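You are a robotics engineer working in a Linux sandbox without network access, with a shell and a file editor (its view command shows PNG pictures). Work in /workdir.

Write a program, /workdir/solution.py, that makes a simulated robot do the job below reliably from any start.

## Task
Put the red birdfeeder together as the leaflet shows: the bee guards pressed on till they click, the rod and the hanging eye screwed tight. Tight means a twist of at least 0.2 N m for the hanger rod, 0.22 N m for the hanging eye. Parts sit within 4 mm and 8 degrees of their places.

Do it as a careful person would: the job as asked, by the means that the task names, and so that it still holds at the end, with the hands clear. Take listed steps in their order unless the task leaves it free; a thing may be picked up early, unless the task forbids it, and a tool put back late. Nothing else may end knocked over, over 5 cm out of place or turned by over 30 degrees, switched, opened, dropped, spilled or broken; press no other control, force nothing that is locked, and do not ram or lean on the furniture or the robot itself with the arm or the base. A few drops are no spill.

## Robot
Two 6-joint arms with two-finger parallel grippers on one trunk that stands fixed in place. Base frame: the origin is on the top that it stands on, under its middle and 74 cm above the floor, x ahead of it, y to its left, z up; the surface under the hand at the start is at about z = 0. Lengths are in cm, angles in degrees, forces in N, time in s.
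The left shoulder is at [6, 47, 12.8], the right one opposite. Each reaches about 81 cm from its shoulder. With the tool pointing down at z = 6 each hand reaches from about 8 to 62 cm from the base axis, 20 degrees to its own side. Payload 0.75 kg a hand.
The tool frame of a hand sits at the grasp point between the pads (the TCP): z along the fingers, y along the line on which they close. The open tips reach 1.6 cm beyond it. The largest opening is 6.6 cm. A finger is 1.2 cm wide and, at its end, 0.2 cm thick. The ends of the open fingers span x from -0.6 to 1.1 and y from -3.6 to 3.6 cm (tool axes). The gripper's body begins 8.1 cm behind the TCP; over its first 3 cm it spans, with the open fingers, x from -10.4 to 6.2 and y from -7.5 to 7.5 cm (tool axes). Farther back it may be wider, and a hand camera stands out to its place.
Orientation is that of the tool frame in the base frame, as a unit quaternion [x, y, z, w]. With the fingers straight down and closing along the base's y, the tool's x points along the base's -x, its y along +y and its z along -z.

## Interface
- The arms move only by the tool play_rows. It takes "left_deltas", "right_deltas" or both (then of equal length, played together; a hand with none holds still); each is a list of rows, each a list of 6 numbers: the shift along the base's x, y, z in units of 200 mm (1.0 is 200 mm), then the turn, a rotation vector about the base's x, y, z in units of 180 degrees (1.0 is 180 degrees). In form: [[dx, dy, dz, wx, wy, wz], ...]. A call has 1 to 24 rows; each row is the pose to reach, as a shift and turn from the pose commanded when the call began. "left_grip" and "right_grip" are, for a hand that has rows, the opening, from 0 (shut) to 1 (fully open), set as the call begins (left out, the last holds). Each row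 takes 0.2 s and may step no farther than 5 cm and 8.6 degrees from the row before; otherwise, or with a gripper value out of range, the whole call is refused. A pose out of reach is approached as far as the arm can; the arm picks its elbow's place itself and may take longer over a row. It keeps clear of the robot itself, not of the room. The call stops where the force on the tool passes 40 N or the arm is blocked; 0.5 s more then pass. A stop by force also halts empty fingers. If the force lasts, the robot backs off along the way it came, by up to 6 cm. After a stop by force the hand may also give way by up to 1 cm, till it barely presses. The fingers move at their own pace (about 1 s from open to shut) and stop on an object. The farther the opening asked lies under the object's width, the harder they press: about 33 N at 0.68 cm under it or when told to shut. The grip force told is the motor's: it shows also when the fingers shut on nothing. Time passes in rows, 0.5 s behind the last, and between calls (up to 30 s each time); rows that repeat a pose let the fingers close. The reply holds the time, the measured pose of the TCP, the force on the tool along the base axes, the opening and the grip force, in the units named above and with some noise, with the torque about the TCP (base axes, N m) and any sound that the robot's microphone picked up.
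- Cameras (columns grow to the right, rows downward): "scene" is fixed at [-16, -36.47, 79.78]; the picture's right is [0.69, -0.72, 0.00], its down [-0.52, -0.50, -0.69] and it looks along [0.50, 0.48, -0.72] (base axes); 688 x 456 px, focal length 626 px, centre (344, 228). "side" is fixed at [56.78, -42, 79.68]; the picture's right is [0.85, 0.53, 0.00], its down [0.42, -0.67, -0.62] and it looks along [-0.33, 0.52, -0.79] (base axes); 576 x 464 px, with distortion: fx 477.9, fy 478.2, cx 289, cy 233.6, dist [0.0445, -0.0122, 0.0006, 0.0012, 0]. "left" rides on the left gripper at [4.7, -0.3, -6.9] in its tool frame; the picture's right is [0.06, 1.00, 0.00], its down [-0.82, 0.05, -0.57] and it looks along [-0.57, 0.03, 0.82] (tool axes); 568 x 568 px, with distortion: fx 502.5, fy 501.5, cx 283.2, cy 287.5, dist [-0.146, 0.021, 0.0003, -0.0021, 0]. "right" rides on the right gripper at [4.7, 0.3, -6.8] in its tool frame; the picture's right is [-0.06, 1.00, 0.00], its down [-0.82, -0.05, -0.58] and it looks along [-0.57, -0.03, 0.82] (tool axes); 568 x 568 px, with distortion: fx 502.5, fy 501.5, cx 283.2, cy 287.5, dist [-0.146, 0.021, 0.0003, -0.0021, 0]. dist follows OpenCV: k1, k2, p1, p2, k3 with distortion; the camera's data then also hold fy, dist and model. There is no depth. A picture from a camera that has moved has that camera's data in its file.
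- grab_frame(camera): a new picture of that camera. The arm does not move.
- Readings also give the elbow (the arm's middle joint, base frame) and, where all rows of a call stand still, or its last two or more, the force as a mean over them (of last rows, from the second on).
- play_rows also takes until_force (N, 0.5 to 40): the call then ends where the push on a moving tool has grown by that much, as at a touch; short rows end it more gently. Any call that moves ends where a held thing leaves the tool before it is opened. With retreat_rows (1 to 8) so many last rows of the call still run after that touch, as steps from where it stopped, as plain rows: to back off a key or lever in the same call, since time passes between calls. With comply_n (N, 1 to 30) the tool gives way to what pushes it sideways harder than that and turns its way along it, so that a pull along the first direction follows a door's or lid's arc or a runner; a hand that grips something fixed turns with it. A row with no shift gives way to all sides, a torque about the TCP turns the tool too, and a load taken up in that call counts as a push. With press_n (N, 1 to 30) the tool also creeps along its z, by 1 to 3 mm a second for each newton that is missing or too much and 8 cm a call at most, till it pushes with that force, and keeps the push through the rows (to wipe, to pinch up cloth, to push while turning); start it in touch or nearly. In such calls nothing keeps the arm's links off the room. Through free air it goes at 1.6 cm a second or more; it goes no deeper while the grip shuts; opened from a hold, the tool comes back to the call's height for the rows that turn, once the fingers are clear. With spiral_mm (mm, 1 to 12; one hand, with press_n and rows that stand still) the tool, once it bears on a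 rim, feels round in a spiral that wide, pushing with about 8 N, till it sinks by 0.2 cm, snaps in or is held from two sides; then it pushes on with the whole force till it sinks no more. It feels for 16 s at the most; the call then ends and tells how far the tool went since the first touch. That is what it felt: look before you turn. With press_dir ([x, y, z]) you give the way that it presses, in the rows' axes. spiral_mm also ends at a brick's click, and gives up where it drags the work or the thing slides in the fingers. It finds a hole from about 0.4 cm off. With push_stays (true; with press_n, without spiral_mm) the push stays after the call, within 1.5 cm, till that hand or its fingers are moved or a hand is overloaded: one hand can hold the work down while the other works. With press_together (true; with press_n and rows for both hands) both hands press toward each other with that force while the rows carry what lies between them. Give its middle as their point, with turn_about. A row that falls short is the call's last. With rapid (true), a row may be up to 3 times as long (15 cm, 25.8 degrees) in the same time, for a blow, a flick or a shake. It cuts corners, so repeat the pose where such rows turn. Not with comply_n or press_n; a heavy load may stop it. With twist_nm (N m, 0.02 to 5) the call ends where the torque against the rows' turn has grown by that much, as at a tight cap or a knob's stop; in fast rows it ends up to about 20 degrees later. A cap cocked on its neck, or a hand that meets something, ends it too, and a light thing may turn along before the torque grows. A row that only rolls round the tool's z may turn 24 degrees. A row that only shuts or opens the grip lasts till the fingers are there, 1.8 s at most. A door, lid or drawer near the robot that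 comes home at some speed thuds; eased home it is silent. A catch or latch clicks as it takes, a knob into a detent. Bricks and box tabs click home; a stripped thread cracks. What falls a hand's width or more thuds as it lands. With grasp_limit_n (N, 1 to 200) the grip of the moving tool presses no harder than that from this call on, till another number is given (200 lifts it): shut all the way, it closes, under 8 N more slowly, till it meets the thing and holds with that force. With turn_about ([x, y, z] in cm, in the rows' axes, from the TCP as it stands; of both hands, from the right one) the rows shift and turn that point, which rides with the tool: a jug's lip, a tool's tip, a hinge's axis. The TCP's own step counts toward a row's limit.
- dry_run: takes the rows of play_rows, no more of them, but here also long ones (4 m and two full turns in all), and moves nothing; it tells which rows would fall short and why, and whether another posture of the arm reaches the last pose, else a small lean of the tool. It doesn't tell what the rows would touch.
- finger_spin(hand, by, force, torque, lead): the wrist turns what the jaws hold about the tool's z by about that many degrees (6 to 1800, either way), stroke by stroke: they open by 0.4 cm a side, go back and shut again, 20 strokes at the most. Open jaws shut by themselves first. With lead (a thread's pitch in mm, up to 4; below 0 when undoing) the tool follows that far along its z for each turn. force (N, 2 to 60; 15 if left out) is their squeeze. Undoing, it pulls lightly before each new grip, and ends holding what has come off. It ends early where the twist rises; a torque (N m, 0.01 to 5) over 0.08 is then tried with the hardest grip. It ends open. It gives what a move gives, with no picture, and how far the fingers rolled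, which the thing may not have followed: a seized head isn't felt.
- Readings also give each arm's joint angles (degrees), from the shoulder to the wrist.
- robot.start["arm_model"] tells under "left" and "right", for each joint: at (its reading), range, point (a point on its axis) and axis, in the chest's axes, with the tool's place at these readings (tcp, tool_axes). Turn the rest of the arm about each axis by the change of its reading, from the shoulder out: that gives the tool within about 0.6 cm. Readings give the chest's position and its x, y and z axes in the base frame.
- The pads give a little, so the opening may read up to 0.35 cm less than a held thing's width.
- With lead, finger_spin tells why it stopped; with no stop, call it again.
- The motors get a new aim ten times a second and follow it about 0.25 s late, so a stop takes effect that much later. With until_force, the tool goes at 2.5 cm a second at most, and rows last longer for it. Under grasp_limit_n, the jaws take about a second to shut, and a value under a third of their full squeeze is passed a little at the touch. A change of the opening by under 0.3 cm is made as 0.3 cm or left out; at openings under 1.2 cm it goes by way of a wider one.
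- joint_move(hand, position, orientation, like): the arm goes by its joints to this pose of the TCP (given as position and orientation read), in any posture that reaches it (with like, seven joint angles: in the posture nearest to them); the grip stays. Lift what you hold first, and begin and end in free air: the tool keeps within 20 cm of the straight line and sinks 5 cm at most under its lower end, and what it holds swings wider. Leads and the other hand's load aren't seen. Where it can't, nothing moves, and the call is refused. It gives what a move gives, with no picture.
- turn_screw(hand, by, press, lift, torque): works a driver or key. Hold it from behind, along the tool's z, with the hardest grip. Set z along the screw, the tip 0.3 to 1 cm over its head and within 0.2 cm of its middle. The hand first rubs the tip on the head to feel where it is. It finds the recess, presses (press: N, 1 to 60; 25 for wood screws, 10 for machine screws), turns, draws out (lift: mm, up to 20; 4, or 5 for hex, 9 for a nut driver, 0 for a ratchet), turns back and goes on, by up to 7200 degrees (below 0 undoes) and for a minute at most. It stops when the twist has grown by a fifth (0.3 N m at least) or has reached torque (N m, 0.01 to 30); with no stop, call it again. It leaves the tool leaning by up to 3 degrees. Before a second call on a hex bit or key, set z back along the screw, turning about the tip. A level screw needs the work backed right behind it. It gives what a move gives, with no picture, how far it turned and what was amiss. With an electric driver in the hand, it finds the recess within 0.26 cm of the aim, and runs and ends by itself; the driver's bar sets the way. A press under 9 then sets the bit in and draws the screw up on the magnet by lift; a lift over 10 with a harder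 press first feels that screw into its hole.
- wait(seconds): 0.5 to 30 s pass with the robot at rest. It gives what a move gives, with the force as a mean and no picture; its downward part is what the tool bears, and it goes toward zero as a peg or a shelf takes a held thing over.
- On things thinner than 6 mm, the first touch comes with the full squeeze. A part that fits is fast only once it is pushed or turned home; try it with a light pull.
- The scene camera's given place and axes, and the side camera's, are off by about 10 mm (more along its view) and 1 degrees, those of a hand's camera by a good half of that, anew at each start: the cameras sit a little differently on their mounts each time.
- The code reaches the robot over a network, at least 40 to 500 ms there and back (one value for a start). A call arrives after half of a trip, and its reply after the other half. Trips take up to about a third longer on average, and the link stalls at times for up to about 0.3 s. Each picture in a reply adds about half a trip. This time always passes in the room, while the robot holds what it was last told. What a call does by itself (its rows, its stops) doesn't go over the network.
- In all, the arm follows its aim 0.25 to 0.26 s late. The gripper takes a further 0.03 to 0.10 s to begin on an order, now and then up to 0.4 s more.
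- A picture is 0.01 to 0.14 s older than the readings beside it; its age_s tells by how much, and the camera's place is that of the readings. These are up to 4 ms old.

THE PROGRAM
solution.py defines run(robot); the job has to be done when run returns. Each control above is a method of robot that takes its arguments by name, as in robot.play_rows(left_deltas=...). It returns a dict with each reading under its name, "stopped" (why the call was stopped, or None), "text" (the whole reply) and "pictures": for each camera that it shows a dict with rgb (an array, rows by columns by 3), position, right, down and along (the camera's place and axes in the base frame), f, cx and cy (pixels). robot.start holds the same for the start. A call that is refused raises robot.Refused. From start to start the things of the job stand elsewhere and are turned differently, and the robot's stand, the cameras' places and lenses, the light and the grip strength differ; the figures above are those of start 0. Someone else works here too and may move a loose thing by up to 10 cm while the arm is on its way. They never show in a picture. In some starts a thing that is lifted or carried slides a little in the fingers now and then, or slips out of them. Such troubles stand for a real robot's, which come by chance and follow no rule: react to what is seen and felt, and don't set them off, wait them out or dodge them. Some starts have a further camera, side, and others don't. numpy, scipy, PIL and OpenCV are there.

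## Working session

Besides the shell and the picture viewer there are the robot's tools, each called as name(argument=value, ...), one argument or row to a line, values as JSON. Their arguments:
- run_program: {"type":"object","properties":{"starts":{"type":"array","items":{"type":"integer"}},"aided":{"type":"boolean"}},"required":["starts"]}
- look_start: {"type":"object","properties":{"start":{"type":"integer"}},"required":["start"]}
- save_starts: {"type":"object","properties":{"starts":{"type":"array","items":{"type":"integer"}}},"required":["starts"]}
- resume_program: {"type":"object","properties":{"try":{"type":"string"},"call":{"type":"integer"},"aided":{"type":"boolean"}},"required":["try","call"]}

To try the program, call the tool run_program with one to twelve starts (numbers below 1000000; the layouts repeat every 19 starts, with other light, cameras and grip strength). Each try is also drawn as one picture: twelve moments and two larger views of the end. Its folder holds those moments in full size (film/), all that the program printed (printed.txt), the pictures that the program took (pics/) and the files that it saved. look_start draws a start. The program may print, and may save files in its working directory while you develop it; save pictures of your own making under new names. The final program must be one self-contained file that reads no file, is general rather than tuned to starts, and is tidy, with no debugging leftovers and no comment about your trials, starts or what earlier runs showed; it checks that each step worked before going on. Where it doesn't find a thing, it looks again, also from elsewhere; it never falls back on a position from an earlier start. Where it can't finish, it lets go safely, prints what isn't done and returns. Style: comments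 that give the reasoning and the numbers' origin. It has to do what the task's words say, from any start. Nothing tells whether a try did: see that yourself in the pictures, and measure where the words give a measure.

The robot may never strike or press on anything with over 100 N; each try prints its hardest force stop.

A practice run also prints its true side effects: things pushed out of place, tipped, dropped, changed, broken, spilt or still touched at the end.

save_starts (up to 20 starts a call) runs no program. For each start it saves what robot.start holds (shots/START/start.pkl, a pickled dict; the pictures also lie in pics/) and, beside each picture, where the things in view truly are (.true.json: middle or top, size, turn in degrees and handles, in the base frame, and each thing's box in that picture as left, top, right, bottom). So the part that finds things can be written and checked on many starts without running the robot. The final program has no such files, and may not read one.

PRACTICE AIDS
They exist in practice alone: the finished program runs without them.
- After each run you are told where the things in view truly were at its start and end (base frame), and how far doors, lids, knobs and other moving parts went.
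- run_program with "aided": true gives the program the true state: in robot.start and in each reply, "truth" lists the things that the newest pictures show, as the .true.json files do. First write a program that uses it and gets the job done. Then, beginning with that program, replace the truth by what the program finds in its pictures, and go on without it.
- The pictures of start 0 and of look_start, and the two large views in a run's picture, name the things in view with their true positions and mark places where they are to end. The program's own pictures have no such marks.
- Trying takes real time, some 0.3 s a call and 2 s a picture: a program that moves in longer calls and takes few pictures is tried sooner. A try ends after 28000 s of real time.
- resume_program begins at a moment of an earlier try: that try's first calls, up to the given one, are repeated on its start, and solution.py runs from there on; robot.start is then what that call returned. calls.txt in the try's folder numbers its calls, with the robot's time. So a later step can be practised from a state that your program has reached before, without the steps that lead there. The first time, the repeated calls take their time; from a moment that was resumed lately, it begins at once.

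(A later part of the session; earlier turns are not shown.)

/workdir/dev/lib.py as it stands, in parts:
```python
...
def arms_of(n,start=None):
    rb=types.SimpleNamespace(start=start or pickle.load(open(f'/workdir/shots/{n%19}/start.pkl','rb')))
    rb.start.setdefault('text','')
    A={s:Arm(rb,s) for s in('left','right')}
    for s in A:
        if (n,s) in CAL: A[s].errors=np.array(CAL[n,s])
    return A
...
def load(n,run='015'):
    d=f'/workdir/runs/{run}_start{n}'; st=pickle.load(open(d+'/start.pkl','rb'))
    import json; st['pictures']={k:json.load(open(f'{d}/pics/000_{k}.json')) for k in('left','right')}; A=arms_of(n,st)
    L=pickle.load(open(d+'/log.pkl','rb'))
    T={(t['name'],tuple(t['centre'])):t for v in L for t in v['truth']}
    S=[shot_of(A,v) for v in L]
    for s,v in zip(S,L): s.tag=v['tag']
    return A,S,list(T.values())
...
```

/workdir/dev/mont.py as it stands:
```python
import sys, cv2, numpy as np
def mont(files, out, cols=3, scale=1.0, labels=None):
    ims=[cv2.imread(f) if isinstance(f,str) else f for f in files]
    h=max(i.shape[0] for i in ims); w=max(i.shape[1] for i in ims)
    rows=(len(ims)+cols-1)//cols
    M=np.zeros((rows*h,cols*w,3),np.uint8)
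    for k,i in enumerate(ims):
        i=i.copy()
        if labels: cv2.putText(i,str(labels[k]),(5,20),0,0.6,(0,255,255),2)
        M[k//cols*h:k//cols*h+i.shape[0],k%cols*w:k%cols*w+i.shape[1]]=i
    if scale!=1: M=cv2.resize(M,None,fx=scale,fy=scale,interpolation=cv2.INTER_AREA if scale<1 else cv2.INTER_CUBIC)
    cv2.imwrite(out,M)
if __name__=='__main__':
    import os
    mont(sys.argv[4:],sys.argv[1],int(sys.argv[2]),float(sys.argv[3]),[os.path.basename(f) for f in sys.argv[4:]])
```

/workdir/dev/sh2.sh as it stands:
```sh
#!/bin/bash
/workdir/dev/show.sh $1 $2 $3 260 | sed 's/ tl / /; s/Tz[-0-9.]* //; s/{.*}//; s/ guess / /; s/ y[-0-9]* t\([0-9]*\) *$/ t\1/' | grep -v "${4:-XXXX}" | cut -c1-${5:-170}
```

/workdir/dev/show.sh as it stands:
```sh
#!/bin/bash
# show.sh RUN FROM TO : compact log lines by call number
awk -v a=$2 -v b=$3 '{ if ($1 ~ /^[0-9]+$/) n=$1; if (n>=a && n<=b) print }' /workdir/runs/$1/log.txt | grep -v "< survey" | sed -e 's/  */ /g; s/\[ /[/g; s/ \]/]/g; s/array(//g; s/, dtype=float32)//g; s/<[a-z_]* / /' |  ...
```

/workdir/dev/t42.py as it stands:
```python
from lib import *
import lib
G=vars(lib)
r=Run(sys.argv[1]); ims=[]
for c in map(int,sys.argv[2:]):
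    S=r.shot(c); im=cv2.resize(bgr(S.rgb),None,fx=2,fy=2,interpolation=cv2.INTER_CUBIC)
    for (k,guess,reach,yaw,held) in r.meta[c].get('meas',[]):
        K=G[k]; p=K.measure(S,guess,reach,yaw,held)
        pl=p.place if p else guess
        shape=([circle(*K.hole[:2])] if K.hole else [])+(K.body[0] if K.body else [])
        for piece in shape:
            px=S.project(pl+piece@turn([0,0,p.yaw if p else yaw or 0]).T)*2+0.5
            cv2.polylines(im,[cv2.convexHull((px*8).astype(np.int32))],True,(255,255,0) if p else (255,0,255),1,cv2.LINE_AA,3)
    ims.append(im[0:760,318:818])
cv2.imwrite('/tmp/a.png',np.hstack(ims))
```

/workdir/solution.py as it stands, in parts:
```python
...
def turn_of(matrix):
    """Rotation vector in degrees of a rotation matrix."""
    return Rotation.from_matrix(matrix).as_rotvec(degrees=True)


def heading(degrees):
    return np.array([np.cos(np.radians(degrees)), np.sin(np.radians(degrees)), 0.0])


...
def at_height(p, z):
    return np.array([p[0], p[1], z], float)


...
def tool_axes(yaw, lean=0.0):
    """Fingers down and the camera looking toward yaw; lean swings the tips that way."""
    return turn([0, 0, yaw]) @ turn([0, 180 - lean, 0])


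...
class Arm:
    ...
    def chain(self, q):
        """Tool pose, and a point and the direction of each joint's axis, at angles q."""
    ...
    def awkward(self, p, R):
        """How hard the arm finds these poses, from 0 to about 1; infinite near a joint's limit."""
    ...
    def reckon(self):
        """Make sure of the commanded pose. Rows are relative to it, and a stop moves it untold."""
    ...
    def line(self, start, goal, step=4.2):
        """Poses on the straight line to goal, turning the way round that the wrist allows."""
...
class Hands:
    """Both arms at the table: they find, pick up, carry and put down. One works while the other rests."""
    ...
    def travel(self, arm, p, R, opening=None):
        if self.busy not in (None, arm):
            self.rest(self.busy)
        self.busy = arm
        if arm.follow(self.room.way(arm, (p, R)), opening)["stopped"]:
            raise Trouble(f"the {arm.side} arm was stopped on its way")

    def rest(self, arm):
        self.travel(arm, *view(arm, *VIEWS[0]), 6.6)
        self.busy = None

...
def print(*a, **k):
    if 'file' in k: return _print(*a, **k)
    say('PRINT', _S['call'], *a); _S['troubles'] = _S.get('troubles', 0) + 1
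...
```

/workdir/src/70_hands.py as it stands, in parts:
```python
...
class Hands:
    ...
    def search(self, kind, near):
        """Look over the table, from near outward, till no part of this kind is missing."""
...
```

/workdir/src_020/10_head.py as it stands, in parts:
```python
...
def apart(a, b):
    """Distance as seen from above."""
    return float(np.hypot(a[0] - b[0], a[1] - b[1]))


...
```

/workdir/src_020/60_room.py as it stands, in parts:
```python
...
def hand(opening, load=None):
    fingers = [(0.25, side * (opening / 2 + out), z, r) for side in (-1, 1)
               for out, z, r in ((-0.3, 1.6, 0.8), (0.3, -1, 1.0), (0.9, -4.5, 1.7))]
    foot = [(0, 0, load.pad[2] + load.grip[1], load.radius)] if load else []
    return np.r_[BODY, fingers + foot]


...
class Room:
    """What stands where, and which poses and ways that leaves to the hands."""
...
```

```bash
cd /workdir && dev/sh2.sh 023_start41 296 330 "XXX" 230; echo; dev/sh2.sh 023_start46 245 262 "XXX" 230
```

```text
 296 446 r travel [27.71 -0.13 17.82] [-0. -0.3] y60 F [-1.2 -2.6 -0.7] w6.57 
 MEAS 297 inspect stud [29.7 4.1 -0.] -> [-0.01 -0.01] body:0.79 probe:3.33 T[29.6 3.7 0.] t0
 inspect ([2, 1, 2, 2, 2]), [('pegs', [0.49, 0.59, 0.35, 0.51, 0.58], [1. , 0. , 0.67, 0.72, 1.], [-0.09, 0.13, -0.13, 1.1 , -0.02])])
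STEP 12 fit_on_peg call 297 clock 446.4
> pick 297 right bee guard[7.62 -31.15 -0.] lean16
 298 451 r travel [8.94 -31.68 8.17] [-15. 3.9] y165 F [-0.4 -0.2 1.8] w6.57 right hand out of reach, approached as far as the arm can: row 17 (row 17: the arm would meet the robot's body; short by 1.1 cm and 0.0 degrees)
 REFUSED joint_move it found no way there; nothing moved
 MEAS 300 pick bee guard [7.62 -31.15 -0.] -> [0.04 0.04] body:0.95 hole:0.76,0.98 probe:2.86 T[7.3 -31.3 0.] t0
 301 454 r approach [8.96 -31.65 8.12] [-15.1 4.1] y165 F [-0.3 0.1 1.7] w3.57 right hand out of reach, approached as far as the arm can: row 1 (row 1: the arm would meet the robot's body; short by 1.6 cm and 1.0 degrees)
 302 455 r nod [8.48 -32.66 6.59] [-17.6 -0.9] y164 F [1. 0.1 0.9] w3.57 
 303 456 r nod [8.42 -32.68 6.55] [-17.7 -1.] y163 F [0.7 0.1 0.1] w3.57 right hand out of reach, approached as far as the arm can: row 1 (row 1: the arm would meet the robot's body; short by 0.5 cm and 2.0 degrees)
 304 457 r nod [8.43 -32.68 6.54] [-17.7 -1.] y163 F [0.5 0.2 0.5] w3.57 right hand out of reach, approached as far as the arm can: row 1 (row 1: the arm would meet the robot's body; short by 0.6 cm and 2.0 degrees)
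 305 458 r nod [8.42 -32.69 6.53] [-17.6 -1.] y163 F [0. 0. 0.3] w3.57 right hand out of reach, approached as far as the arm can: row 1 (row 1: the arm would meet the robot's body; short by 0.6 cm and 2.0 degrees)
 306 460 r nod [8.41 -32.7 6.53] [-17.6 -1.] y163 F [0.5 1.4 1.] w3.57 right hand out of reach, approached as far as the arm can: row 1 (row 1: the arm would meet the robot's body; short by 0.6 cm and 2.0 degrees)
 307 460 r nod [8.41 -32.71 6.52] [-17.7 -1.1] y163 F [-0.1 0.2 -0.2] w3.57 right hand out of reach, approached as far as the arm can: row 1 (row 1: the arm would meet the robot's body; short by 0.5 cm and 2.0 degrees)
 308 462 r aim [8.49 -32. 6.13] [-16.6 0.5] y162 F [2.4 0.6 0.7] w3.57 
 309 463 r aim [8.55 -31.23 5.76] [-15.2 2.4] y160 F [0.9 1.3 1.3] w3.57 
 310 464 r aim [8.62 -30.6 5.28] [-13.9 4.3] y159 F [1. 1.7 0.7] w3.57 
 311 465 r aim [8.71 -29.9 4.98] [-12.5 6.] y157 F [0.5 0.4 1.6] w3.57 
 312 466 r nod [7.94 -31.34 4.43] [-14.4 1.8] y156 F [0.9 0.3 0.9] w3.57 
 313 467 r nod [7.92 -31.38 4.41] [-14.4 1.7] y156 F [-0.1 1.1 0.3] w3.57 right hand out of reach, approached as far as the arm can: row 1 (row 1: the arm would meet the robot's body; short by 0.5 cm and 2.0 degrees)
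 314 468 r nod [7.91 -31.39 4.4] [-14.4 1.7] y156 F [0.7 0.3 1.3] w3.57 right hand out of reach, approached as far as the arm can: row 1 (row 1: the arm would meet the robot's body; short by 0.6 cm and 2.0 degrees)
 315 469 r nod [7.9 -31.4 4.39] [-14.4 1.7] y156 F [0.7 -0.1 0.7] w3.57 right hand out of reach, approached as far as the arm can: row 1 (row 1: the arm would meet the robot's body; short by 0.6 cm and 2.0 degrees)
PRINT 315 Trouble: the fingers don't get down to the bee guard.
> recover 315
 316 471 r grip [7.93 -31.41 4.36] [-14.3 1.7] y156 F [1.7 2.5 2.] w5.74 
 317 472 r recover [8.43 -29.74 4.19] [-14.5 2.7] y155 F [-0.8 -1.3 0.6] w5.78 
 REFUSED joint_move it found no way there; nothing moved
> inspect 318 left
 320 479 r travel [41.21 -28.78 33.66] [10.5 -43.5] y31 F [-4.6 -2.8 -3.4] w6.57 right hand out of reach, approached as far as the arm can: row 1 (row 1: joint 5 at its end (1 is at the shoulder); short by 0.7 cm and 3.0 degrees)
 321 482 l travel [28.74 6.72 18.18] [-4.1 7.4] y-60 F [-2.9 4.6 -1.4] w6.59 
 MEAS 322 inspect stud [29.69 4.09 -0.] -> [-0.02 -0.15] body:0.70 probe:3.33 T[29.6 3.7 0.] t0
 inspect ([2, 1, 2, 2, 2]), [('pegs', [0.58, 0.68, 0.59, 0.56, 0.62], [1., 0., 1., 1., 1.], [-0.06, 0.37, 1.29, -0.25, -0.01])])
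> pick 322 right bee guard[7.66 -31.11 -0.] lean16
 323 486 l travel [35.52 44.26 25.29] [-9.7 0.5] y-5 F [-2.4 -0.3 -1.] w6.59 
 325 493 r travel [22.84 -15.28 23.41] [25.7 46.2] y154 F [0.1 2.7 1.6] w6.57 right hand out of reach, approached as far as the arm can: row 1 (row 1: the arm can't take that pose from this posture; short by 1.9 cm and 6.0 degrees
 REFUSED joint_move it found no way there; nothing moved
 MEAS 327 pick bee guard [7.66 -31.11 -0.] -> None body:0.00 T[7.3 -31.3 0.] t0
PRINT 327 Trouble: the bee guard isn't where it was.
> recover 327
 328 495 r grip [22.83 -15.3 23.38] [25.8 46.1] y154 F [0.3 2. 0.9] w6.57 
 329 496 r recover [22.18 -14.71 23.96] [24.2 47.7] y155 F [-0.2 0.2 0.8] w6.57 right hand out of reach, approached as far as the arm can: row 1 (row 1: the arm can't take that pose from this posture; short by 0.6 cm and 2.0 degre
> search 330 bee guard [7.66 -31.11 -0.]

 245 379 r nod [7.47 -1.83 3.35] [-22.1 -4.8] y15 F [0.8 4. -0.6] w3.55 right hand out of reach, approached as far as the arm can: row 1 (row 1: the arm would meet the robot's body; short by 1.1 cm and 1.0 degrees)
 246 380 r nod [7.47 -1.84 3.36] [-22.1 -4.8] y15 F [1.4 3.1 -0.6] w3.55 right hand out of reach, approached as far as the arm can: row 2 (row 2: the arm would meet the robot's body; short by 0.4 cm and 1.0 degrees)
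 247 381 r nod [7.45 -1.85 3.37] [-22.1 -4.6] y16 F [1. 3.2 -0.6] w3.55 right hand out of reach, approached as far as the arm can: row 2 (row 2: the arm would meet the robot's body; short by 0.5 cm and 1.0 degrees)
 248 382 r aim [7.45 -1.85 3.38] [-22.1 -4.6] y16 F [0.7 3.3 -1.3] w3.55 
 249 383 r aim [7.45 -1.86 3.39] [-22.1 -4.6] y16 F [0.4 2.4 -0.6] w3.55 
 250 384 r aim [7.45 -1.86 3.4] [-22.1 -4.6] y16 F [0.8 2.8 -0.6] w3.55 
 251 384 r aim [7.45 -1.87 3.41] [-22.1 -4.6] y16 F [0.3 2.6 -1.1] w3.55 
 252 385 r nod [7.44 -1.88 3.42] [-22.1 -4.8] y16 F [1.2 3.1 -0.4] w3.55 right hand out of reach, approached as far as the arm can: row 1 (row 1: the arm would meet the robot's body; short by 0.4 cm and 0.0 degrees)
 253 386 r nod [7.43 -1.88 3.43] [-22.1 -4.8] y16 F [0.4 3.5 -1.1] w3.55 right hand out of reach, approached as far as the arm can: row 1 (row 1: the arm would meet the robot's body; short by 0.4 cm and 0.0 degrees)
 254 387 r nod [7.43 -1.88 3.44] [-22.1 -4.8] y16 F [0.1 3.1 -1.] w3.55 right hand out of reach, approached as far as the arm can: row 1 (row 1: the arm would meet the robot's body; short by 0.4 cm and 0.0 degrees)
PRINT 254 Trouble: the fingers don't get down to the bee guard.
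> recover 254
 255 388 r grip [7.41 -1.85 3.45] [-22.1 -4.7] y16 F [0.6 1.2 -1.3] w5.76 
 256 389 r recover [7.59 -1.2 5.49] [-21.8 -3.6] y16 F [-1.1 -0.2 -2.5] w5.76 
 REFUSED joint_move it found no way there; nothing moved
> inspect 257 left
 258 393 r travel [36.35 -42.32 30.02] [-6. 6.3] y8 F [-2.8 0.8 -2.3] w6.56 
 259 396 l travel [30.57 17.99 18.41] [-16.7 16.7] y-45 F [-3.4 3.4 -1.8] w6.59 
 MEAS 260 inspect stud [29.48 18.56 -0.] -> [-0. -0.02] body:0.59 probe:3.33 T[29.8 18.6 0.] t0
 inspect ([2, 2, 1, 1, 1]), [('pegs', [0.53, 0.59, 0.62, 0.39, 0.61], [1., 1., 0., 0., 0.], [-0.1 , -0.14, 0.21, 0.59, 0.29])])
> pick 260 right bee guard[6.54 -2.42 -0.] lean-24
 261 408 l travel [35.6 44.3 24.9] [-9.9 0.9] y-5 F [-0.6 -0.1 -0.9] w6.59 
 262 412 r travel [10.47 0.24 11.58] [-20.3 1.2] y18 F [-0.1 -0.5 1.2] w6.56 
 MEAS 264 pick bee guard [6.54 -2.42 -0.] -> [-0. 0.] body:0.95 hole:0.90,0.98 probe:2.58 T[6.8 -2.5 0.] t0
```

```bash
cd /workdir && cat > dev/e20.py <<'E'

import pickle
def run(robot):
    H=Hands(robot); out=[]
    for a in H.arms: a.reckon(); H.rest(a)
    arm=H.arms[1]; H.travel(arm,np.array([30.,-22,14]),tool_axes(45),3.6); arm.reckon()
    here=arm.chain(arm.command)[:2]
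    def probe(tag,c,b,z,yaw,lean,r0,r1):
        R=tool_axes(yaw,lean); P=[at_height(c+r*heading(b),z) for r in np.linspace(r0,r1,16)]
        ok=[np.isfinite(arm.awkward(p,R)) for p in P]
        if sum(ok)<5: return
        P=[p for p,o in zip(P,ok) if o]
        path=arm.line(here,(P[0],R),4.2); path=[path[int(k)] for k in np.linspace(0,len(path)-1,8)[1:]]+[(p,R) for p in P[1:]]
        rows=[np.r_[(p-here[0])/20,turn_of(Q@here[1].T)/180].tolist() for p,Q in path]
        try: r=robot.dry_run(right_deltas=rows); t=r['text'] if isinstance(r,dict) else str(r)
        except robot.Refused as e: t='REFUSED '+str(e); r={}
        if not out: print(repr(r)[:600])
        out.append(dict(tag=tag,b=b,z=z,yaw=yaw,lean=lean,path=path,text=t))
    for z in (2.4,8):
        for lean in (-24,0,24):
            for yaw in range(0,360,30):
                for b in (-80,-50,-20,10,40): probe('mast',np.zeros(3),b,z,yaw,lean,20,5)
                for b in (0,45,85,105): probe('base',arm.shoulder,b,z,yaw,lean,26,11)
                probe('beam',np.array([0,-24.,0]),0,z,yaw,lean,11,-4)
            pickle.dump(out,open('map.pkl','wb'))
    print(len(out))
E
cat src/*.py dev/e20.py > solution.py
```

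```text
(no output)
```

run_program(
  starts=[41],
  aided=true,
)

```text
start 41: the program ran to its end; ended at 208 s after 621 calls; force stops 0; side effects: none; picture: runs/024_start41/film.png
truly, at the start (base frame, cm): nectar dish middle [34.0, -3.0, 3.4], turned -90.0 degrees; feeder cover middle [35.4, 23.6, 1.5], turned 17.0 degrees; feeder flower middle [21.4, -32.7, 0.7], turned -59.0 degrees; feeder flower middle [50.9, -36.1, 0.7], turned -110.0 degrees; feeder flower middle [39.9, -29.9, 0.7], turned -28.0 degrees; feeder flower middle [49.8, 4.4, 0.7], turned -94.0 degrees; feeder flower middle [9.3, -11.2, 0.7], turned 71.0 degrees; ant moat middle [58.4, 25.6, 1.3], turned 166.0 degrees; bee guard middle [26.8, -41.4, 0.9], turned -83.0 degrees; bee guard middle [46.0, -30.0, 0.9], turned 94.0 degrees; bee guard middle [17.1, -18.4, 0.9], turned 111.0 degrees; bee guard middle [7.3, -31.3, 0.9], turned 144.0 degrees; bee guard middle [40.2, -21.2, 0.9], turned -54.0 degrees; hanger rod middle [48.6, 15.0, 5.5], turned 119.0 degrees; hanging eye middle [19.1, -7.8, 1.2], turned -59.0 degrees; birdfeeder leaflet middle [63.5, -5.3, 13.3], turned -91.0 degrees
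truly, at the end (base frame, cm): nectar dish middle [34.0, -3.0, 3.4], turned -90.0 degrees; feeder cover middle [35.4, 23.6, 1.5], turned 17.0 degrees; feeder flower middle [21.4, -32.7, 0.7], turned -59.0 degrees; feeder flower middle [50.9, -36.1, 0.7], turned -110.0 degrees; feeder flower middle [39.9, -29.9, 0.7], turned -28.0 degrees; feeder flower middle [49.8, 4.4, 0.7], turned -94.0 degrees; feeder flower middle [9.3, -11.2, 0.7], turned 71.0 degrees; ant moat middle [58.4, 25.6, 1.3], turned 166.0 degrees; bee guard middle [26.8, -41.4, 0.9], turned -83.0 degrees; bee guard middle [46.0, -30.0, 0.9], turned 94.0 degrees; bee guard middle [17.1, -18.4, 0.9], turned 111.0 degrees; bee guard middle [7.3, -31.3, 0.9], turned 144.0 degrees; bee guard middle [40.2, -21.2, 0.9], turned -54.0 degrees; hanger rod middle [48.6, 15.0, 5.5], turned 119.0 degrees; hanging eye middle [19.1, -7.8, 1.2], turned -59.0 degrees; purple arched cover middle [34.1, 46.4, 1.9], turned -140.0 degrees
{'stopped': None, 'text': "right hand would fall short: row 19, 20, 21, 22 (row 19: the arm would meet the robot's body; short by 1.0 cm and 0.0 degrees; no clear posture reaches the last pose from here)", 'right hand would fall short': "row 19, 20, 21, 22 (row 19: the arm would meet the robot's body; short by 1.0 cm and 0.0 degrees; no clear posture reaches the last pose from here)", 'truth': [{'name': 'nectar dish', 'centre': [34.0, -3.0, 3.4], 'size': [20.0, 20.0, 6.8], 'yaw': -90.0, 'tilt': 0, 'foot_top_z': [0.0, 6.9]}, {'name': 'feeder cover', 'centre': [35.4, 23.6, 1.5], 'size': [14.9, 1
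615
```

```bash
cd /workdir/dev && cat > t50.py <<'E'
from lib import *
import re,collections
D=pickle.load(open('/workdir/runs/024_start41/map.pkl','rb'))
C=collections.Counter(); B=[]
for d in D:
    m=re.search(r'\(row (\d+): ([^;]*); short by ([\d.]+) cm',d['text'])
    C[d['tag'],(m.group(2),int(m.group(1))>7) if m else d['text'][:50]]+=1
    d['k']=int(m.group(1))-1 if m else None; d['why']=m and m.group(2); d['short']=m and float(m.group(3))
if __name__=='__main__':
    for k,v in sorted(C.items(),key=str): print(k,v)
    for tag,c in (('mast',np.zeros(2)),('base',np.array([6,-47])),('beam',np.array([-20,-24]))):
        for z in (2.4,8):
            for lean in (-24,0,24):
                if z==8 and lean: continue
                for b in sorted({d['b'] for d in D if d['tag']==tag}):
                    L={d['yaw']:d for d in D if (d['tag'],d['z'],d['lean'],d['b'])==(tag,z,lean,b)}
                    def f(d):
                        if d['k'] is None: return '<%.0f'%apart(d['path'][-1][0],c)
                        if 'body' not in d['why']: return '?'
                        return ('>' if d['k']<7 else '')+'%.1f'%(apart(d['path'][max(d['k'],6)][0],c)+d['short']*(d['k']>6))
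                    print(tag,z,'%3d %4d'%(lean,b),*['%5s'%(f(L[y]) if y in L else '-') for y in range(0,360,30)])
E
python3 t50.py
```

```text
('base', 'every row is in reach') 25
('base', ("the arm would meet the robot's body", True)) 202
('base', ('joint 6 at its end (1 is at the shoulder)', False)) 15
('beam', 'every row is in reach') 56
('beam', ("the arm would meet the robot's body", False)) 1
('beam', ("the arm would meet the robot's body", True)) 1
('beam', ('joint 6 at its end (1 is at the shoulder)', False)) 5
('beam', ('joint 6 at its end (1 is at the shoulder)', True)) 1
('mast', 'every row is in reach') 27
('mast', ("the arm would meet the robot's body", False)) 3
('mast', ("the arm would meet the robot's body", True)) 258
('mast', ('joint 6 at its end (1 is at the shoulder)', False)) 20
('mast', ('the arm is stretched', False)) 1
mast 2.4 -24  -80   9.0  11.6  11.2  18.5  16.5  12.0  10.4   8.9     ?     -   6.9   8.2
mast 2.4 -24  -50   8.2   9.0  11.6  11.5  18.5  16.4  12.5  10.4     ?     -   6.5   6.9
mast 2.4 -24  -20   6.9   8.2   9.0  11.6  11.9  18.5  16.4  12.0     ?   <16   7.7   6.5
mast 2.4 -24   10   6.5   6.9   8.2   9.0  11.6  11.2  18.5  16.4     ?     -   8.9   7.8
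mast 2.4 -24   40   7.8   6.5     -     -     - >11.0  13.1  18.5     ?     -  10.4   8.9
mast 2.4   0  -80  10.0   9.8   8.8  12.5  13.0   9.1  10.0   9.8     ?     -     -   9.2
mast 2.4   0  -50   9.2  10.8  10.0   8.7  12.1  12.2   9.1  10.7     ?     -   8.5   7.8
mast 2.4   0  -20   8.4   9.2  10.1  10.5   8.8  12.0  11.2   9.2     ?     -   8.8   7.9
mast 2.4   0   10   8.1   7.7   9.2  10.0   9.7   8.7  12.2  10.6     ?     -   9.7   8.8
mast 2.4   0   40   8.8   8.5   7.9   9.1  10.6   9.9   8.8  12.4     ?     -  10.8   9.6
mast 2.4  24  -80  10.4   8.9   7.6     -   7.2   8.1   9.0  11.6 >11.0     -     -  11.9
mast 2.4  24  -50  11.9  10.6   8.9     -   6.4   6.5   8.2   9.0     -     -   <16  11.6
mast 2.4  24  -20  11.6  11.9  10.8   8.9   7.6   6.1   6.5   8.1     -     -  11.1  12.2
mast 2.4  24   10  12.1  11.6  11.9  10.4   8.9   7.6   6.1   6.5     -     -  11.6  10.7
mast 2.4  24   40  13.2  12.2  11.6  11.9  10.5   8.9   7.6   6.1     -     -     - >11.0
mast 8   0  -80   8.5   9.1   7.6    <5  12.5   8.3   8.6   9.1     ?     -     -   6.5
mast 8   0  -50   6.5   8.0   8.4   6.0   9.6  11.1   6.4   8.1     ?     -    <5   6.5
mast 8   0  -20   6.0   6.5   7.7   7.9   5.9   9.9   9.9   6.4     ?     -   6.1   5.4
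mast 8   0   10   6.0   5.4   6.5   7.6   7.4   5.9  10.3   8.4     ?     -   7.1   6.1
mast 8   0   40   6.1   6.4    <5   6.5   7.9   7.0   6.9  10.8     ?     -   8.0   7.0
base 2.4 -24    0  12.1  13.6  15.0  18.2  19.4  24.0     -     ?  19.5  18.4  15.3  13.9
base 2.4 -24   45  15.0  13.2  12.7  14.4  16.0  19.3  20.0     -     -   <19  19.6  16.1
base 2.4 -24   85  16.6  14.0  12.5  12.2  13.9  15.2  18.7  19.4     ?     -  22.5  19.0
base 2.4 -24  105  19.3  15.8  14.1  12.5  13.0  14.7  16.0  19.7     ?     -     -  19.9
base 2.4   0    0  14.0  15.6  16.0  15.7  15.9  15.7     -     ?  16.0  15.6  15.9  15.8
base 2.4   0   45  16.7  15.2  14.6  16.5  16.7  16.4  16.7     -     -  16.5  16.7  16.4
base 2.4   0   85  15.6  15.8  14.5  14.0  15.8  15.7  15.8  15.7     ?     -  15.8  15.6
base 2.4   0  105  16.2  16.4  16.3  14.4  14.9  16.7  16.3  16.5     ?     -     -  16.5
base 2.4  24    0     -   <21  19.4  18.2  15.2     -     -     -  15.0  17.9  19.4   <21
base 2.4  24   45  19.7     -     -   <19  19.5  16.1   <22     -     -   <22  15.9  19.0
base 2.4  24   85  18.7  19.1   <21     -   <20  18.8  16.8  13.9     -     -     -  15.1
base 2.4  24  105  15.9  19.7  19.4     -     -  19.9  19.1  15.8     ?     -     -   <22
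base 8   0    0  12.4  13.4  13.7  14.0  13.9  13.4     -     ?  13.5  13.9  14.0  13.6
base 8   0   45  14.5  13.5  13.0  14.4  14.8  14.6  14.3     -     -  14.0  14.6  14.6
base 8   0   85  14.0  13.6  12.3  12.5  13.7  14.0  13.9  13.4     ?     -  13.6  13.9
base 8   0  105  14.6  14.7  14.3  12.9  13.4  14.5  14.6  14.6     ?     -     -  14.4
beam 2.4 -24    0   <16   <16   <16   <16   <16   <16   <16   <16 >30.0     -  26.7   <16
beam 2.4   0    0   <16   <16   <16   <16   <16   <16   <16   <16     ?     -   <24   <16
beam 2.4  24    0   <16   <16   <16     -   <22   <16   <16   <16     ?     -     -   <20
beam 8   0    0   <16   <16   <16   <16   <16   <16   <16   <16     ?     -   <24   <16
```

```bash
cd /workdir/dev && cat > t51.py <<'E'
from t50 import *
from scipy.optimize import least_squares, minimize
E_=[]
for d in D:
    if d['k'] and d['k']>6 and 'body' in d['why'] and d['tag']!='beam':
        p,R=d['path'][d['k']]; E_.append((d['tag'],p+d['short']*heading(d['b']),R,d))
def gaps(S,shape,cyl):
    P=np.array([e[1]+shape[:,:3]@e[2].T for e in S]); g=np.full(len(S),np.inf)
    for x,y,r,h in cyl: g=np.minimum(g,np.maximum(np.hypot(P[...,0]-x,P[...,1]-y)-r-shape[:,3],P[...,2]-h).min(1))
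    return g
if __name__=='__main__':
  A=arms_of(3); room=Room(list(A.values()))
  for tag in ('mast','base'):
    S=[e for e in E_ if e[0]==tag]; g=gaps(S,hand(3.6),room.feet+room.walls)
    print(tag,len(S),np.percentile(g,[0,5,25,50,75,95,100]))
    for z in (2.4,8):
      for lean in (-24,0,24):
        G={}
        for e,x in zip(S,g):
            if (e[3]['z'],e[3]['lean'])==(z,lean): G.setdefault(int(round((e[3]['yaw']-e[3]['b'])/30))%12,[]).append(x)
        print(z,'%3d'%lean,*['%5.1f'%np.max(G[k]) if k in G else '    -' for k in range(12)])
E
python3 t51.py
```

```text
mast 258 [-6.01 -4.85 -3.54 -2.76 -1.27  0.01  0.54]
2.4 -24  -1.0  -0.5  -0.2  -1.5   0.5  -1.9  -0.2  -0.6  -0.9  -0.2  -1.2   0.5
2.4   0  -3.3  -2.9  -2.7   0.2  -0.4  -3.5  -1.0  -1.0  -3.3   0.1  -1.2  -2.5
2.4  24  -4.9  -3.0  -1.3   0.2  -1.8  -3.4  -2.8  -2.6  -3.8  -1.6   0.4  -0.8
8 -24     -     -  -1.6  -3.9  -1.4  -3.4  -2.4  -1.7  -3.0  -0.8  -3.1  -1.0
8   0  -5.3  -4.5  -4.5  -2.1  -1.8  -3.7  -2.6  -1.4  -3.7  -2.0  -1.8  -3.7
8  24  -5.0  -3.9  -2.9  -0.9  -3.5     -     -  -3.5  -3.7  -4.0  -1.4  -3.1
base 202 [-4.02 -2.31 -0.05  0.29  1.32  3.85  3.91]
2.4 -24   0.2   0.5   1.6   3.9   3.9   2.8     -   1.5   3.9   3.9   1.7   0.6
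2.4   0   0.4   0.5   1.6   1.3   1.5  -3.3     -  -3.2   1.7   1.2   1.3   0.7
2.4  24     -     -   3.9   3.8   1.0     -     -     -   0.9   3.9   3.9     -
8 -24   2.2   1.8   1.5  -0.1   0.2     -     -  -4.0   0.1   0.1   1.7   2.1
8   0  -0.5   0.1   0.1   0.1   0.1   0.1     -   0.1   0.1   0.1   0.1   0.1
8  24     -  -2.3   0.1   0.3   1.3     -     -     -   1.0   0.3   0.2     -
```

```bash
cd /workdir/dev && cat > t52.py <<'E'
from t51 import *
import itertools
S=[e for e in E_ if e[0]=='base']; res=[]
for r1,h1,r2,h2 in itertools.product(np.arange(8,14.1,.5),np.arange(2,13,1.),np.arange(5,10.1,.5),(14,16,18,20)):
    g=gaps(S,hand(3.6),[(6,-47,r1,h1),(6,-47,r2,h2)])
    if g.max()<0.0: res.append((round(g.mean(),2),r1,h1,r2,h2,np.percentile(g,[5,50,95,100])))
for r in sorted(res,key=lambda r:-r[0])[:8]: print(r)
S=[e for e in E_ if e[0]=='mast']; res=[]
for r1,h1,r2,h2,r3 in itertools.product(np.arange(4,7.1,.5),(3,4,5,6,7),(2.5,3,3.5,4),(9,10,12,14),(1.7,2,2.5,3)):
    g=gaps(S,hand(3.6),[(0,0,r1,h1),(0,0,r2,h2),(0,0,r3,80)])
    if g.max()<0.0: res.append((round(g.mean(),2),r1,h1,r2,h2,r3,np.percentile(g,[5,50,95,100])))
for r in sorted(res,key=lambda r:-r[0])[:8]: print(r)
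E
OMP_NUM_THREADS=1 python3 t52.py
```

```text
(np.float64(-1.16), np.float64(12.5), np.float64(10.0), np.float64(5.5), 14, array([-2.1 , -1.  , -0.4 , -0.02]))
(np.float64(-1.17), np.float64(12.5), np.float64(10.0), np.float64(6.0), 14, array([-2.23, -1.  , -0.41, -0.02]))
(np.float64(-1.19), np.float64(12.5), np.float64(10.0), np.float64(6.5), 14, array([-2.29, -1.  , -0.41, -0.02]))
(np.float64(-1.2), np.float64(12.5), np.float64(10.0), np.float64(5.5), 16, array([-2.42, -1.  , -0.47, -0.02]))
(np.float64(-1.21), np.float64(12.5), np.float64(10.0), np.float64(7.0), 14, array([-2.29, -1.  , -0.48, -0.02]))
(np.float64(-1.23), np.float64(12.5), np.float64(10.0), np.float64(7.5), 14, array([-2.52, -1.  , -0.48, -0.02]))
(np.float64(-1.24), np.float64(12.5), np.float64(10.0), np.float64(5.5), 18, array([-2.42, -1.  , -0.48, -0.02]))
(np.float64(-1.24), np.float64(12.5), np.float64(10.0), np.float64(6.0), 16, array([-2.71, -1.  , -0.48, -0.02]))
(np.float64(-2.13), np.float64(7.0), 7, 2.5, 9, 2.5, array([-4.07, -2.27, -0.26, -0.1 ]))
(np.float64(-2.13), np.float64(7.0), 7, 2.5, 10, 2.5, array([-4.07, -2.27, -0.26, -0.1 ]))
(np.float64(-2.13), np.float64(7.0), 7, 2.5, 12, 2.5, array([-4.07, -2.27, -0.26, -0.1 ]))
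(np.float64(-2.13), np.float64(7.0), 7, 2.5, 14, 2.5, array([-4.07, -2.27, -0.26, -0.1 ]))
(np.float64(-2.14), np.float64(7.0), 7, 3, 9, 2.5, array([-4.07, -2.27, -0.26, -0.1 ]))
(np.float64(-2.14), np.float64(7.0), 7, 3, 10, 2.5, array([-4.07, -2.27, -0.26, -0.1 ]))
(np.float64(-2.15), np.float64(7.0), 7, 3.5, 9, 2.5, array([-4.07, -2.27, -0.26, -0.1 ]))
(np.float64(-2.16), np.float64(7.0), 7, 4, 9, 2.5, array([-4.07, -2.27, -0.26, -0.1 ]))
```

```bash
cd /workdir && grep -H "out of reach" runs/02[03]_start*/log.txt | grep -v "start41" | sed 's/runs.//; s/.log.txt//; s/ tl \[[^]]*\]//; s/F \[.*right hand out/R/; s/F \[.*left hand out/L/; s/of reach, approached as far as the arm can//' | cut -c1-200 | head -30; echo; dev/sh2.sh 023_start52 507 527 " aim " 230 | cut -c1-230
```

```text
023_start46:  245 379 r nod<sink [ 7.47 -1.83  3.35] y15 R : row 1 (row 1: the arm would meet the robot's body; short by 1.1 cm and 1.0 degrees)
023_start46:  246 380 r nod<sink [ 7.47 -1.84  3.36] y15 R : row 2 (row 2: the arm would meet the robot's body; short by 0.4 cm and 1.0 degrees)
023_start46:  247 381 r nod<sink [ 7.45 -1.85  3.37] y16 R : row 2 (row 2: the arm would meet the robot's body; short by 0.5 cm and 1.0 degrees)
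023_start46:  252 385 r nod<sink [ 7.44 -1.88  3.42] y16 R : row 1 (row 1: the arm would meet the robot's body; short by 0.4 cm and 0.0 degrees)
023_start46:  253 386 r nod<sink [ 7.43 -1.88  3.43] y16 R : row 1 (row 1: the arm would meet the robot's body; short by 0.4 cm and 0.0 degrees)
023_start46:  254 387 r nod<sink [ 7.43 -1.88  3.44] y16 R : row 1 (row 1: the arm would meet the robot's body; short by 0.4 cm and 0.0 degrees)
023_start46:  265 414 r approach<pick [ 7.67 -2.02  3.75] y15 R : row 2 (row 2: the arm would meet the robot's body; short by 0.9 cm and 0.0 degrees)
023_start46:  268 417 r aim<approach [ 7.64 -2.35  2.67] y15 R : row 1 (row 1: the arm would meet the robot's body; short by 0.3 cm and 1.0 degrees)
023_start46:  269 418 r aim<approach [ 7.63 -2.36  2.66] y15 R : row 1 (row 1: the arm would meet the robot's body; short by 0.3 cm and 1.0 degrees)
023_start46:  270 419 r aim<approach [ 7.63 -2.36  2.65] y15 R : row 1 (row 1: the arm would meet the robot's body; short by 0.3 cm and 1.0 degrees)
023_start46:  271 420 r aim<approach [ 7.64 -2.36  2.64] y15 R : row 1 (row 1: the arm would meet the robot's body; short by 0.3 cm and 1.0 degrees)
023_start46:  301 470 r travel<pick [ 53.85 -15.21  10.37] y-43 R : row 11 (row 11: the arm is stretched; short by 1.1 cm and 1.0 degrees)

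 508 866 r approach [43.43 -6.69 2.69] [17.6 25.5] y-124 F [-2.2 -1.9 0.9] w5.36 
 509 867 r nod [43.52 -6.61 2.68] [17.9 25.6] y-124 F [-1.4 -0.4 0.6] w5.36 
 512 871 r nod [43.33 -6.1 2.17] [17. 26.9] y-128 F [-0.7 0.1 1.3] w5.36 
 513 872 r grip [43.26 -6.16 2.02] [16.8 26.6] y-128 F [-1.9 -1.7 2.5] w3.20 
 MEAS 514 pick eye held [44.03 -5.08 0.] -> [0.02 0.02] yaw 236/236 body:0.38 probe:2.16 T[44.3 -4.5 0.] t90
 515 874 r lift [43.08 -6.47 3.5] [16.5 26.1] y-128 F [0.8 0.1 -1.2] w2.92 foot [43.77 -5.42 1.42] T[43.5 -5.8 -1.1] t108
> put 515 right [34. 2. 0.] lean53
 516 875 r travel [43.08 -6.26 4.04] [16.8 26.4] y-128 F [0.4 -0.5 -1.6] w0.00 foot [45.33 -3.21 3.27] T[43.8 -5.4 0.] y-27 t90 stopped in row 1 (right hand): the held thing left the tool; the commanded pose is now the measured on
PRINT 516 Trouble: the right arm was stopped on its way.
> recover 516
 517 876 r grip [43.18 -6.19 4.07] [16.9 26.6] y-128 F [0.5 1.6 0.4] w0.00 foot [45.43 -3.14 3.32] T[43.8 -5.4 0.] t90
 518 878 r grip [43.02 -6.29 3.99] [16.6 26.3] y-128 F [-0.9 0.3 0.3] w2.20 
 519 879 r recover [42.99 -6.28 4.9] [16.4 26.3] y-128 F [-0.4 0.6 -2.1] w2.20 
> search 520 eye [45.43 -3.14 0.]
 521 883 r travel [45. -3.78 20.27] [6.3 22.9] y-105 F [-4.8 -4.6 -1.8] w6.56 
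> pick 522 right eye[43.53 -5.88 0.] lean-32
 523 888 r travel [41.46 -8.8 6.03] [15.6 26.2] y-121 F [2.8 2.6 -1.6] w6.56 
 MEAS 525 pick eye [43.53 -5.88 0.] -> None body:0.01 T[46.6 4.1 0.] t90
PRINT 525 Trouble: the eye isn't where it was.
> recover 525
 526 891 r grip [41.4 -8.73 6.1] [15.3 26.5] y-120 F [2. 1.4 -1.] w6.56 
 527 892 r recover [41.58 -8.69 7.5] [15.4 26.2] y-120 F [0.2 0.2 -1.3] w6.56 
> search 528 eye [43.53 -5.88 0.]
```

```bash
cd /workdir && dev/sh2.sh 023_start45 280 301 "XXX" 200; echo; dev/sh2.sh 023_start45 155 170 "XXX" 200
```

```text
 280 458 r travel [35.92 -44.37 24.32] [-10.1 -1.4] y5 F [-2.9 0. -2.3] w6.60 
 281 461 l travel [29.31 9.29 18.57] [-7.7 13.7] y-60 F [-2.8 5.3 -1.5] w6.60 
 MEAS 282 inspect stud [29.18 8.58 -0.] -> [-0.1 0.09] body:0.70 probe:3.33 T[29.1 8.8 0.] t0
 inspect ([1, 1, 1, 2, 2]), [('pegs', [0.67, 0.64, 0.68, 0.41, 0.56], [0., 0., 0., 1., 1.], [0.36, 0.21, 0.2 , -0.11, -0.26])])
STEP 10 fit_on_peg call 282 clock 460.8
> pick 282 right bee guard[18.34 -22.37 -0.] lean16
 283 465 l travel [35.56 44.15 24.9] [-10.2 0.6] y-5 F [-1. -0.5 -1.4] w6.60 
 284 468 r travel [17.9 -23.17 7.33] [7.6 13.7] y60 F [1.2 0.1 1.3] w6.60 
 MEAS 286 pick bee guard [18.34 -22.37 -0.] -> [0. -0.02] body:0.95 hole:0.73,0.98 probe:2.86 T[18. -22.4 0.] t0
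 287 471 r approach [18.51 -22.03 3.83] [8.6 15.7] y60 F [0.1 0.7 1.1] w3.59 
 288 472 r nod [18.37 -22.37 2.84] [7.9 14.3] y60 F [-1.8 0.3 1.5] w3.59 
 289 473 r nod [18.33 -22.4 2.58] [7.9 14.] y60 F [-0.4 -0.1 1.5] w3.59 
 290 475 r grip [18.34 -22.51 2.46] [7.8 13.8] y60 F [0.4 1.5 1.3] w0.00 
PRINT 290 Trouble: the fingers didn't close on the bee guard as they should.
> recover 290
 291 476 r grip [18.43 -22.56 2.44] [7.9 13.8] y60 F [0.6 0.2 0.] w2.21 
 292 477 r recover [18.53 -22.43 3.99] [8. 14.] y60 F [-0.7 -1. -1.6] w2.21 
> inspect 293 left
 294 482 r travel [35.31 -44.45 24.99] [-10. -1.5] y5 F [-3.3 -0.1 -2.5] w6.60 
 295 485 l travel [28.82 9.4 18.97] [-7.9 13.8] y-60 F [-2.1 4.4 -1.8] w6.60 
 MEAS 296 inspect stud [29.08 8.68 -0.] -> [0.02 0.01] body:0.73 probe:3.33 T[29.1 8.8 0.] t0
 inspect ([1, 1, 1, 2, 2]), [('pegs', [0.66, 0.61, 0.67, 0.41, 0.57], [0., 0., 0., 1., 1.], [0.37, 0.23, 0.21, -0.02, -0.28])])
> pick 296 right bee guard[18.34 -22.39 -0.] lean16
 297 488 l travel [35.78 44.11 24.62] [-10.1 0.4] y-5 F [-0.2 -0.1 -1.5] w6.60 
 298 492 r travel [17.77 -23.3 7.29] [7.8 13.7] y60 F [0.5 0.2 1.] w6.60 
 MEAS 300 pick bee guard [18.34 -22.39 -0.] -> None body:0.00 T[15.5 -17.8 0.] t0
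PRINT 300 Trouble: the bee guard isn't where it was.
> recover 300
 301 494 r grip [17.73 -23.31 7.2] [7.5 13.6] y60 F [-0.7 0.5 0.3] w6.60 

 155 266 l lift [21.29 -16.41 3.27] [-1. -23.] y-89 F [-0.8 0. -2.2] w3.33 foot [21.24 -16.28 0.91] T[21.1 -16.4 0.8] t1
> sight 155 left [27.73 12.21 -0.] lean24
 156 269 l travel [27.83 12.73 10.18] [11.7 -20.1] y-60 F [1.5 -1. 0.7] w3.33 foot [27.78 12.84 7.81] T[27.9 12.8 7.5] t2
 MEAS 157 sight flower held [27.83 12.83 7.73] -> [-0.01 -0.02] held:0.48 T[27.9 12.8 7.5] t2
 MEAS 157 sight peg [27.73 12.21 -0.] -> [0.01 -0.31] hole:0.86,0.92 probe:720.86 T[29.3 7.5 0.] t0
> insert 157 left [27.74 11.9 5.4] lean24
 158 271 l approach [27.88 11.96 9.28] [12.6 -21.6] y-60 F [0.2 -0.7 1.1] w3.33 foot [27.87 12. 6.92] T[28. 12. 6.7] t2
 159 272 l nod [27.65 12.03 8.01] [11.7 -20.4] y-60 F [-0.7 0.8 0.1] w3.33 foot [27.6 12.12 5.65] T[27.7 12.1 5.4] t1
 160 274 l aim [27.71 11.9 8.05] [11.9 -20.8] y-60 F [0.8 -0.3 1.7] w3.33 foot [27.66 11.98 5.68] T[27.8 11.9 5.4] t1
 161 275 l aim [27.73 11.75 8.05] [12.2 -21.3] y-60 F [0.6 -0.6 1.7] w3.33 foot [27.7 11.8 5.69] T[27.8 11.8 5.5] t1
 162 276 l nod [27.93 11.45 7.79] [12.3 -21.2] y-60 F [1.3 0.3 8.6] w3.33 foot [27.91 11.5 5.43] T[27.9 11.6 4.6] t19
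 163 280 l wiggle [27.6 11.81 7.17] [11.5 -19.7] y-61 F [3.1 -1.1 6.4] w3.33 foot [27.56 11.94 4.81] T[27.5 12.2 3.4] t48
 164 282 l nod [27.67 11.72 7.11] [11.5 -19.8] y-60 F [-2.4 3.5 16.9] w3.33 foot [27.61 11.84 4.75] T[27.5 12.2 3.3] t53
 165 286 l wiggle [27.8 11.57 6.73] [11.6 -19.5] y-61 F [0.6 -0.8 11.2] w3.33 foot [27.76 11.72 4.37] T[27.6 12.1 3.] t72
 insert False
 166 288 l nod [27.5 11.87 7.77] [11.8 -20.1] y-61 F [1.5 -2.5 -0.4] w3.33 foot [27.47 11.99 5.41] T[27.3 12.4 4.] t71
 167 289 l nod [27.54 11.84 8.98] [12.7 -21.4] y-61 F [2.1 -2.8 -0.7] w3.33 foot [27.55 11.9 6.61] T[27.4 12.3 5.2] t69
> sight 167 left [27.73 12.21 -0.] lean24
 168 291 l travel [28.06 12.77 10.51] [11.7 -20.] y-60 F [-0.7 -0.4 1.5] w3.33 foot [28.01 12.88 8.15] T[27.8 13.3 6.7] t71
 MEAS 169 sight flower held [28.06 12.84 8.08] -> [-0.38 0.61] held:0.42 T[27.9 13.3 6.7] t71
PRINT 169 Trouble: the flower has moved in the fingers.
> recover 169
 170 292 l grip [28.04 12.79 10.44] [11.6 -19.9] y-60 F [0.5 -1.1 0.6] w3.33 foot [27.98 12.91 8.07] T[27.8 13.3 6.6] t72
```

```bash
cd /workdir && dev/sh2.sh 023_start45 140 155 " aim " 200; dev/sh2.sh 023_start45 170 200 " aim " 200 | grep -v "nod\|approach" | head -40; cd dev; OMP_NUM_THREADS=1 python3 t42.py 023_start45 157 169
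```

```text
 140 241 r nod [33.57 4.42 5.72] [6.8 12.1] y60 F [-1.8 -2.3 -1.] w5.49 foot [33.51 4.42 3.67] T[33.5 4.7 3.8] t0
 141 242 r release [33.02 3.72 10.33] [7. 13.3] y60 F [0. -0.6 -2.5] w5.49 
> inspect 141 right
 142 244 r travel [26.56 1.67 17.44] [4.4 7.2] y60 F [-0.2 -0.2 -2.7] w6.58 
 MEAS 143 inspect stud [29.45 7.52 -0.] -> [-0.01 -0.01] body:0.76 probe:3.33 T[29.3 7.5 0.] t0
 inspect ([1, 0, 0, 1, 1]), [('pegs', [0.64, -0.05, -0.03, 0.72, 0.76], [0., 0., 0., 0., 0.], [0.4 , 0.34, 0.33, 0.43, 0.43])])
STEP 6 fit_on_peg call 143 clock 244.4
> pick 143 left flower[21.44 -16.6 0.] lean24
 144 249 r travel [35.62 -44.2 24.47] [-10.1 -1.4] y5 F [-3.7 -0.4 -2.4] w6.58 
 145 253 l travel [21.26 -14.79 7.7] [0.5 -24.6] y-91 F [-2. 6.5 -0.2] w6.60 
 MEAS 147 pick flower [21.44 -16.6 0.] -> [-0.04 -0.06] hole:0.64,0.97 probe:1.11 T[21.2 -16.6 0.] t0
 148 256 l approach [21.81 -16.42 3.29] [0.6 -24.2] y-90 F [-2.1 6.8 -0.4] w5.51 
 149 258 l nod [21.81 -16.47 2.89] [0.6 -24.2] y-90 F [-2. 6. 0.] w5.51 
 152 261 l nod [21.43 -16.62 2.39] [-0.7 -24.2] y-88 F [-1.2 4.2 0.8] w5.51 
 153 263 l grip [21.36 -16.64 2.39] [-0.8 -24.3] y-89 F [-0.9 3.6 1.4] w3.33 
 MEAS 154 pick flower held [21.4 -16.65 0.] -> [-0.04 0.05] held:0.80 T[21.1 -16.7 0.] t0
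 155 266 l lift [21.29 -16.41 3.27] [-1. -23.] y-89 F [-0.8 0. -2.2] w3.33 foot [21.24 -16.28 0.91] T[21.1 -16.4 0.8] t1
> sight 155 left [27.73 12.21 -0.] lean24
 170 292 l grip [28.04 12.79 10.44] [11.6 -19.9] y-60 F [0.5 -1.1 0.6] w3.33 foot [27.98 12.91 8.07] T[27.8 13.3 6.6] t72
 171 294 l recover [28.11 12.84 11.89] [11.9 -19.8] y-59 F [0.5 0.2 -2.4] w3.33 foot [28.07 12.95 9.52] T[27.9 13.4 8.1] t71
> put 172 left [24. 20. 0.] lean24
 173 297 l travel [24.47 18.99 4.82] [21.8 -15.4] y-29 F [0.3 0.1 1.2] w3.33 foot [24.45 18.88 2.46] T[24.2 19.3 1.] t68
 177 304 l release [22.53 20.6 7.42] [21. -12.9] y-30 F [-0.5 -0.1 -1.3] w5.54 
> inspect 177 left
 178 306 l travel [29.02 8.19 18.83] [-13.6 8.2] y-30 F [-2.8 3.7 -0.8] w6.60 
 MEAS 179 inspect stud [29.44 7.51 -0.] -> [-0.22 1.2] body:0.70 probe:3.33 T[29.2 8.7 0.] t0
 inspect ([1, 0, 0, 1, 1]), [('pegs', [0.68, -0.01, -0.01, 0.58, 0.72], [0., 0., 0., 0., 0.], [0.4 , 0.38, 0.29, 0.3 , 0.35])])
> pick 179 left flower[12.13 -10.94 0.] lean8
 180 310 l travel [11.97 -10.3 7.24] [0.3 -8.1] y-90 F [-0.6 6. -0.6] w6.60 
 MEAS 182 pick flower [12.13 -10.94 0.] -> [-0.06 -0.12] hole:0.57,0.97 probe:1.11 T[11.9 -10.9 0.] t0
 188 319 l grip [12.24 -11.22 2.06] [-0.3 -9.] y-90 F [0.4 -1.7 -0.5] w3.20 
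 MEAS 189 pick flower held [12.07 -11.07 0.] -> [0.19 -0.01] held:0.70 T[12.1 -11. 0.] t0
 190 322 l lift [12.24 -11.33 3.78] [-0.4 -8.6] y-90 F [0.1 0. -2.2] w3.20 foot [12.21 -11.14 1.75] T[12.1 -11.1 1.7] t0
> sight 190 left [26.94 13.17 -0.] lean8
 191 325 l travel [27.6 12.46 9.88] [3.9 -7.1] y-60 F [0.2 -0.8 1.6] w3.20 foot [27.48 12.62 7.85] T[27.6 12.7 7.6] t1
 MEAS 192 sight flower held [27.53 12.63 7.83] -> [0.02 -0.02] held:0.80 T[27.6 12.7 7.6] t1
 MEAS 192 sight peg [26.94 13.17 -0.] -> [-0. -0.09] hole:0.63,0.90 probe:1000.00 T[29.2 8.7 0.] t0
> insert 192 left [26.94 13.08 5.4] lean8
 insert True
 199 335 l release [26.55 13.37 11.12] [3.6 -5.5] y-60 F [0.3 -0.3 -1.4] w5.38 
> inspect 199 left
 200 338 l travel [29.24 9.55 18.51] [-7.9 13.8] y-59 F [-2. 4.2 -1.9] w6.58 
 MEAS 201 inspect stud [29.21 8.71 -0.] -> [-0.04 -0.12] body:0.68 probe:3.33 T[29.2 8.7 0.] t0
 inspect ([1, 0, 1, 1, 1]), [('pegs', [0.68, -0.01, 0.66, 0.49, 0.65], [0., 0., 0., 0., 0.], [0.34, 0.25, 0.35, 0.5 , 0.42])])
STEP 7 fit_on_peg call 201 clock 337.5
> pick 201 left flower[24.25 19.55 0.] lean0
```

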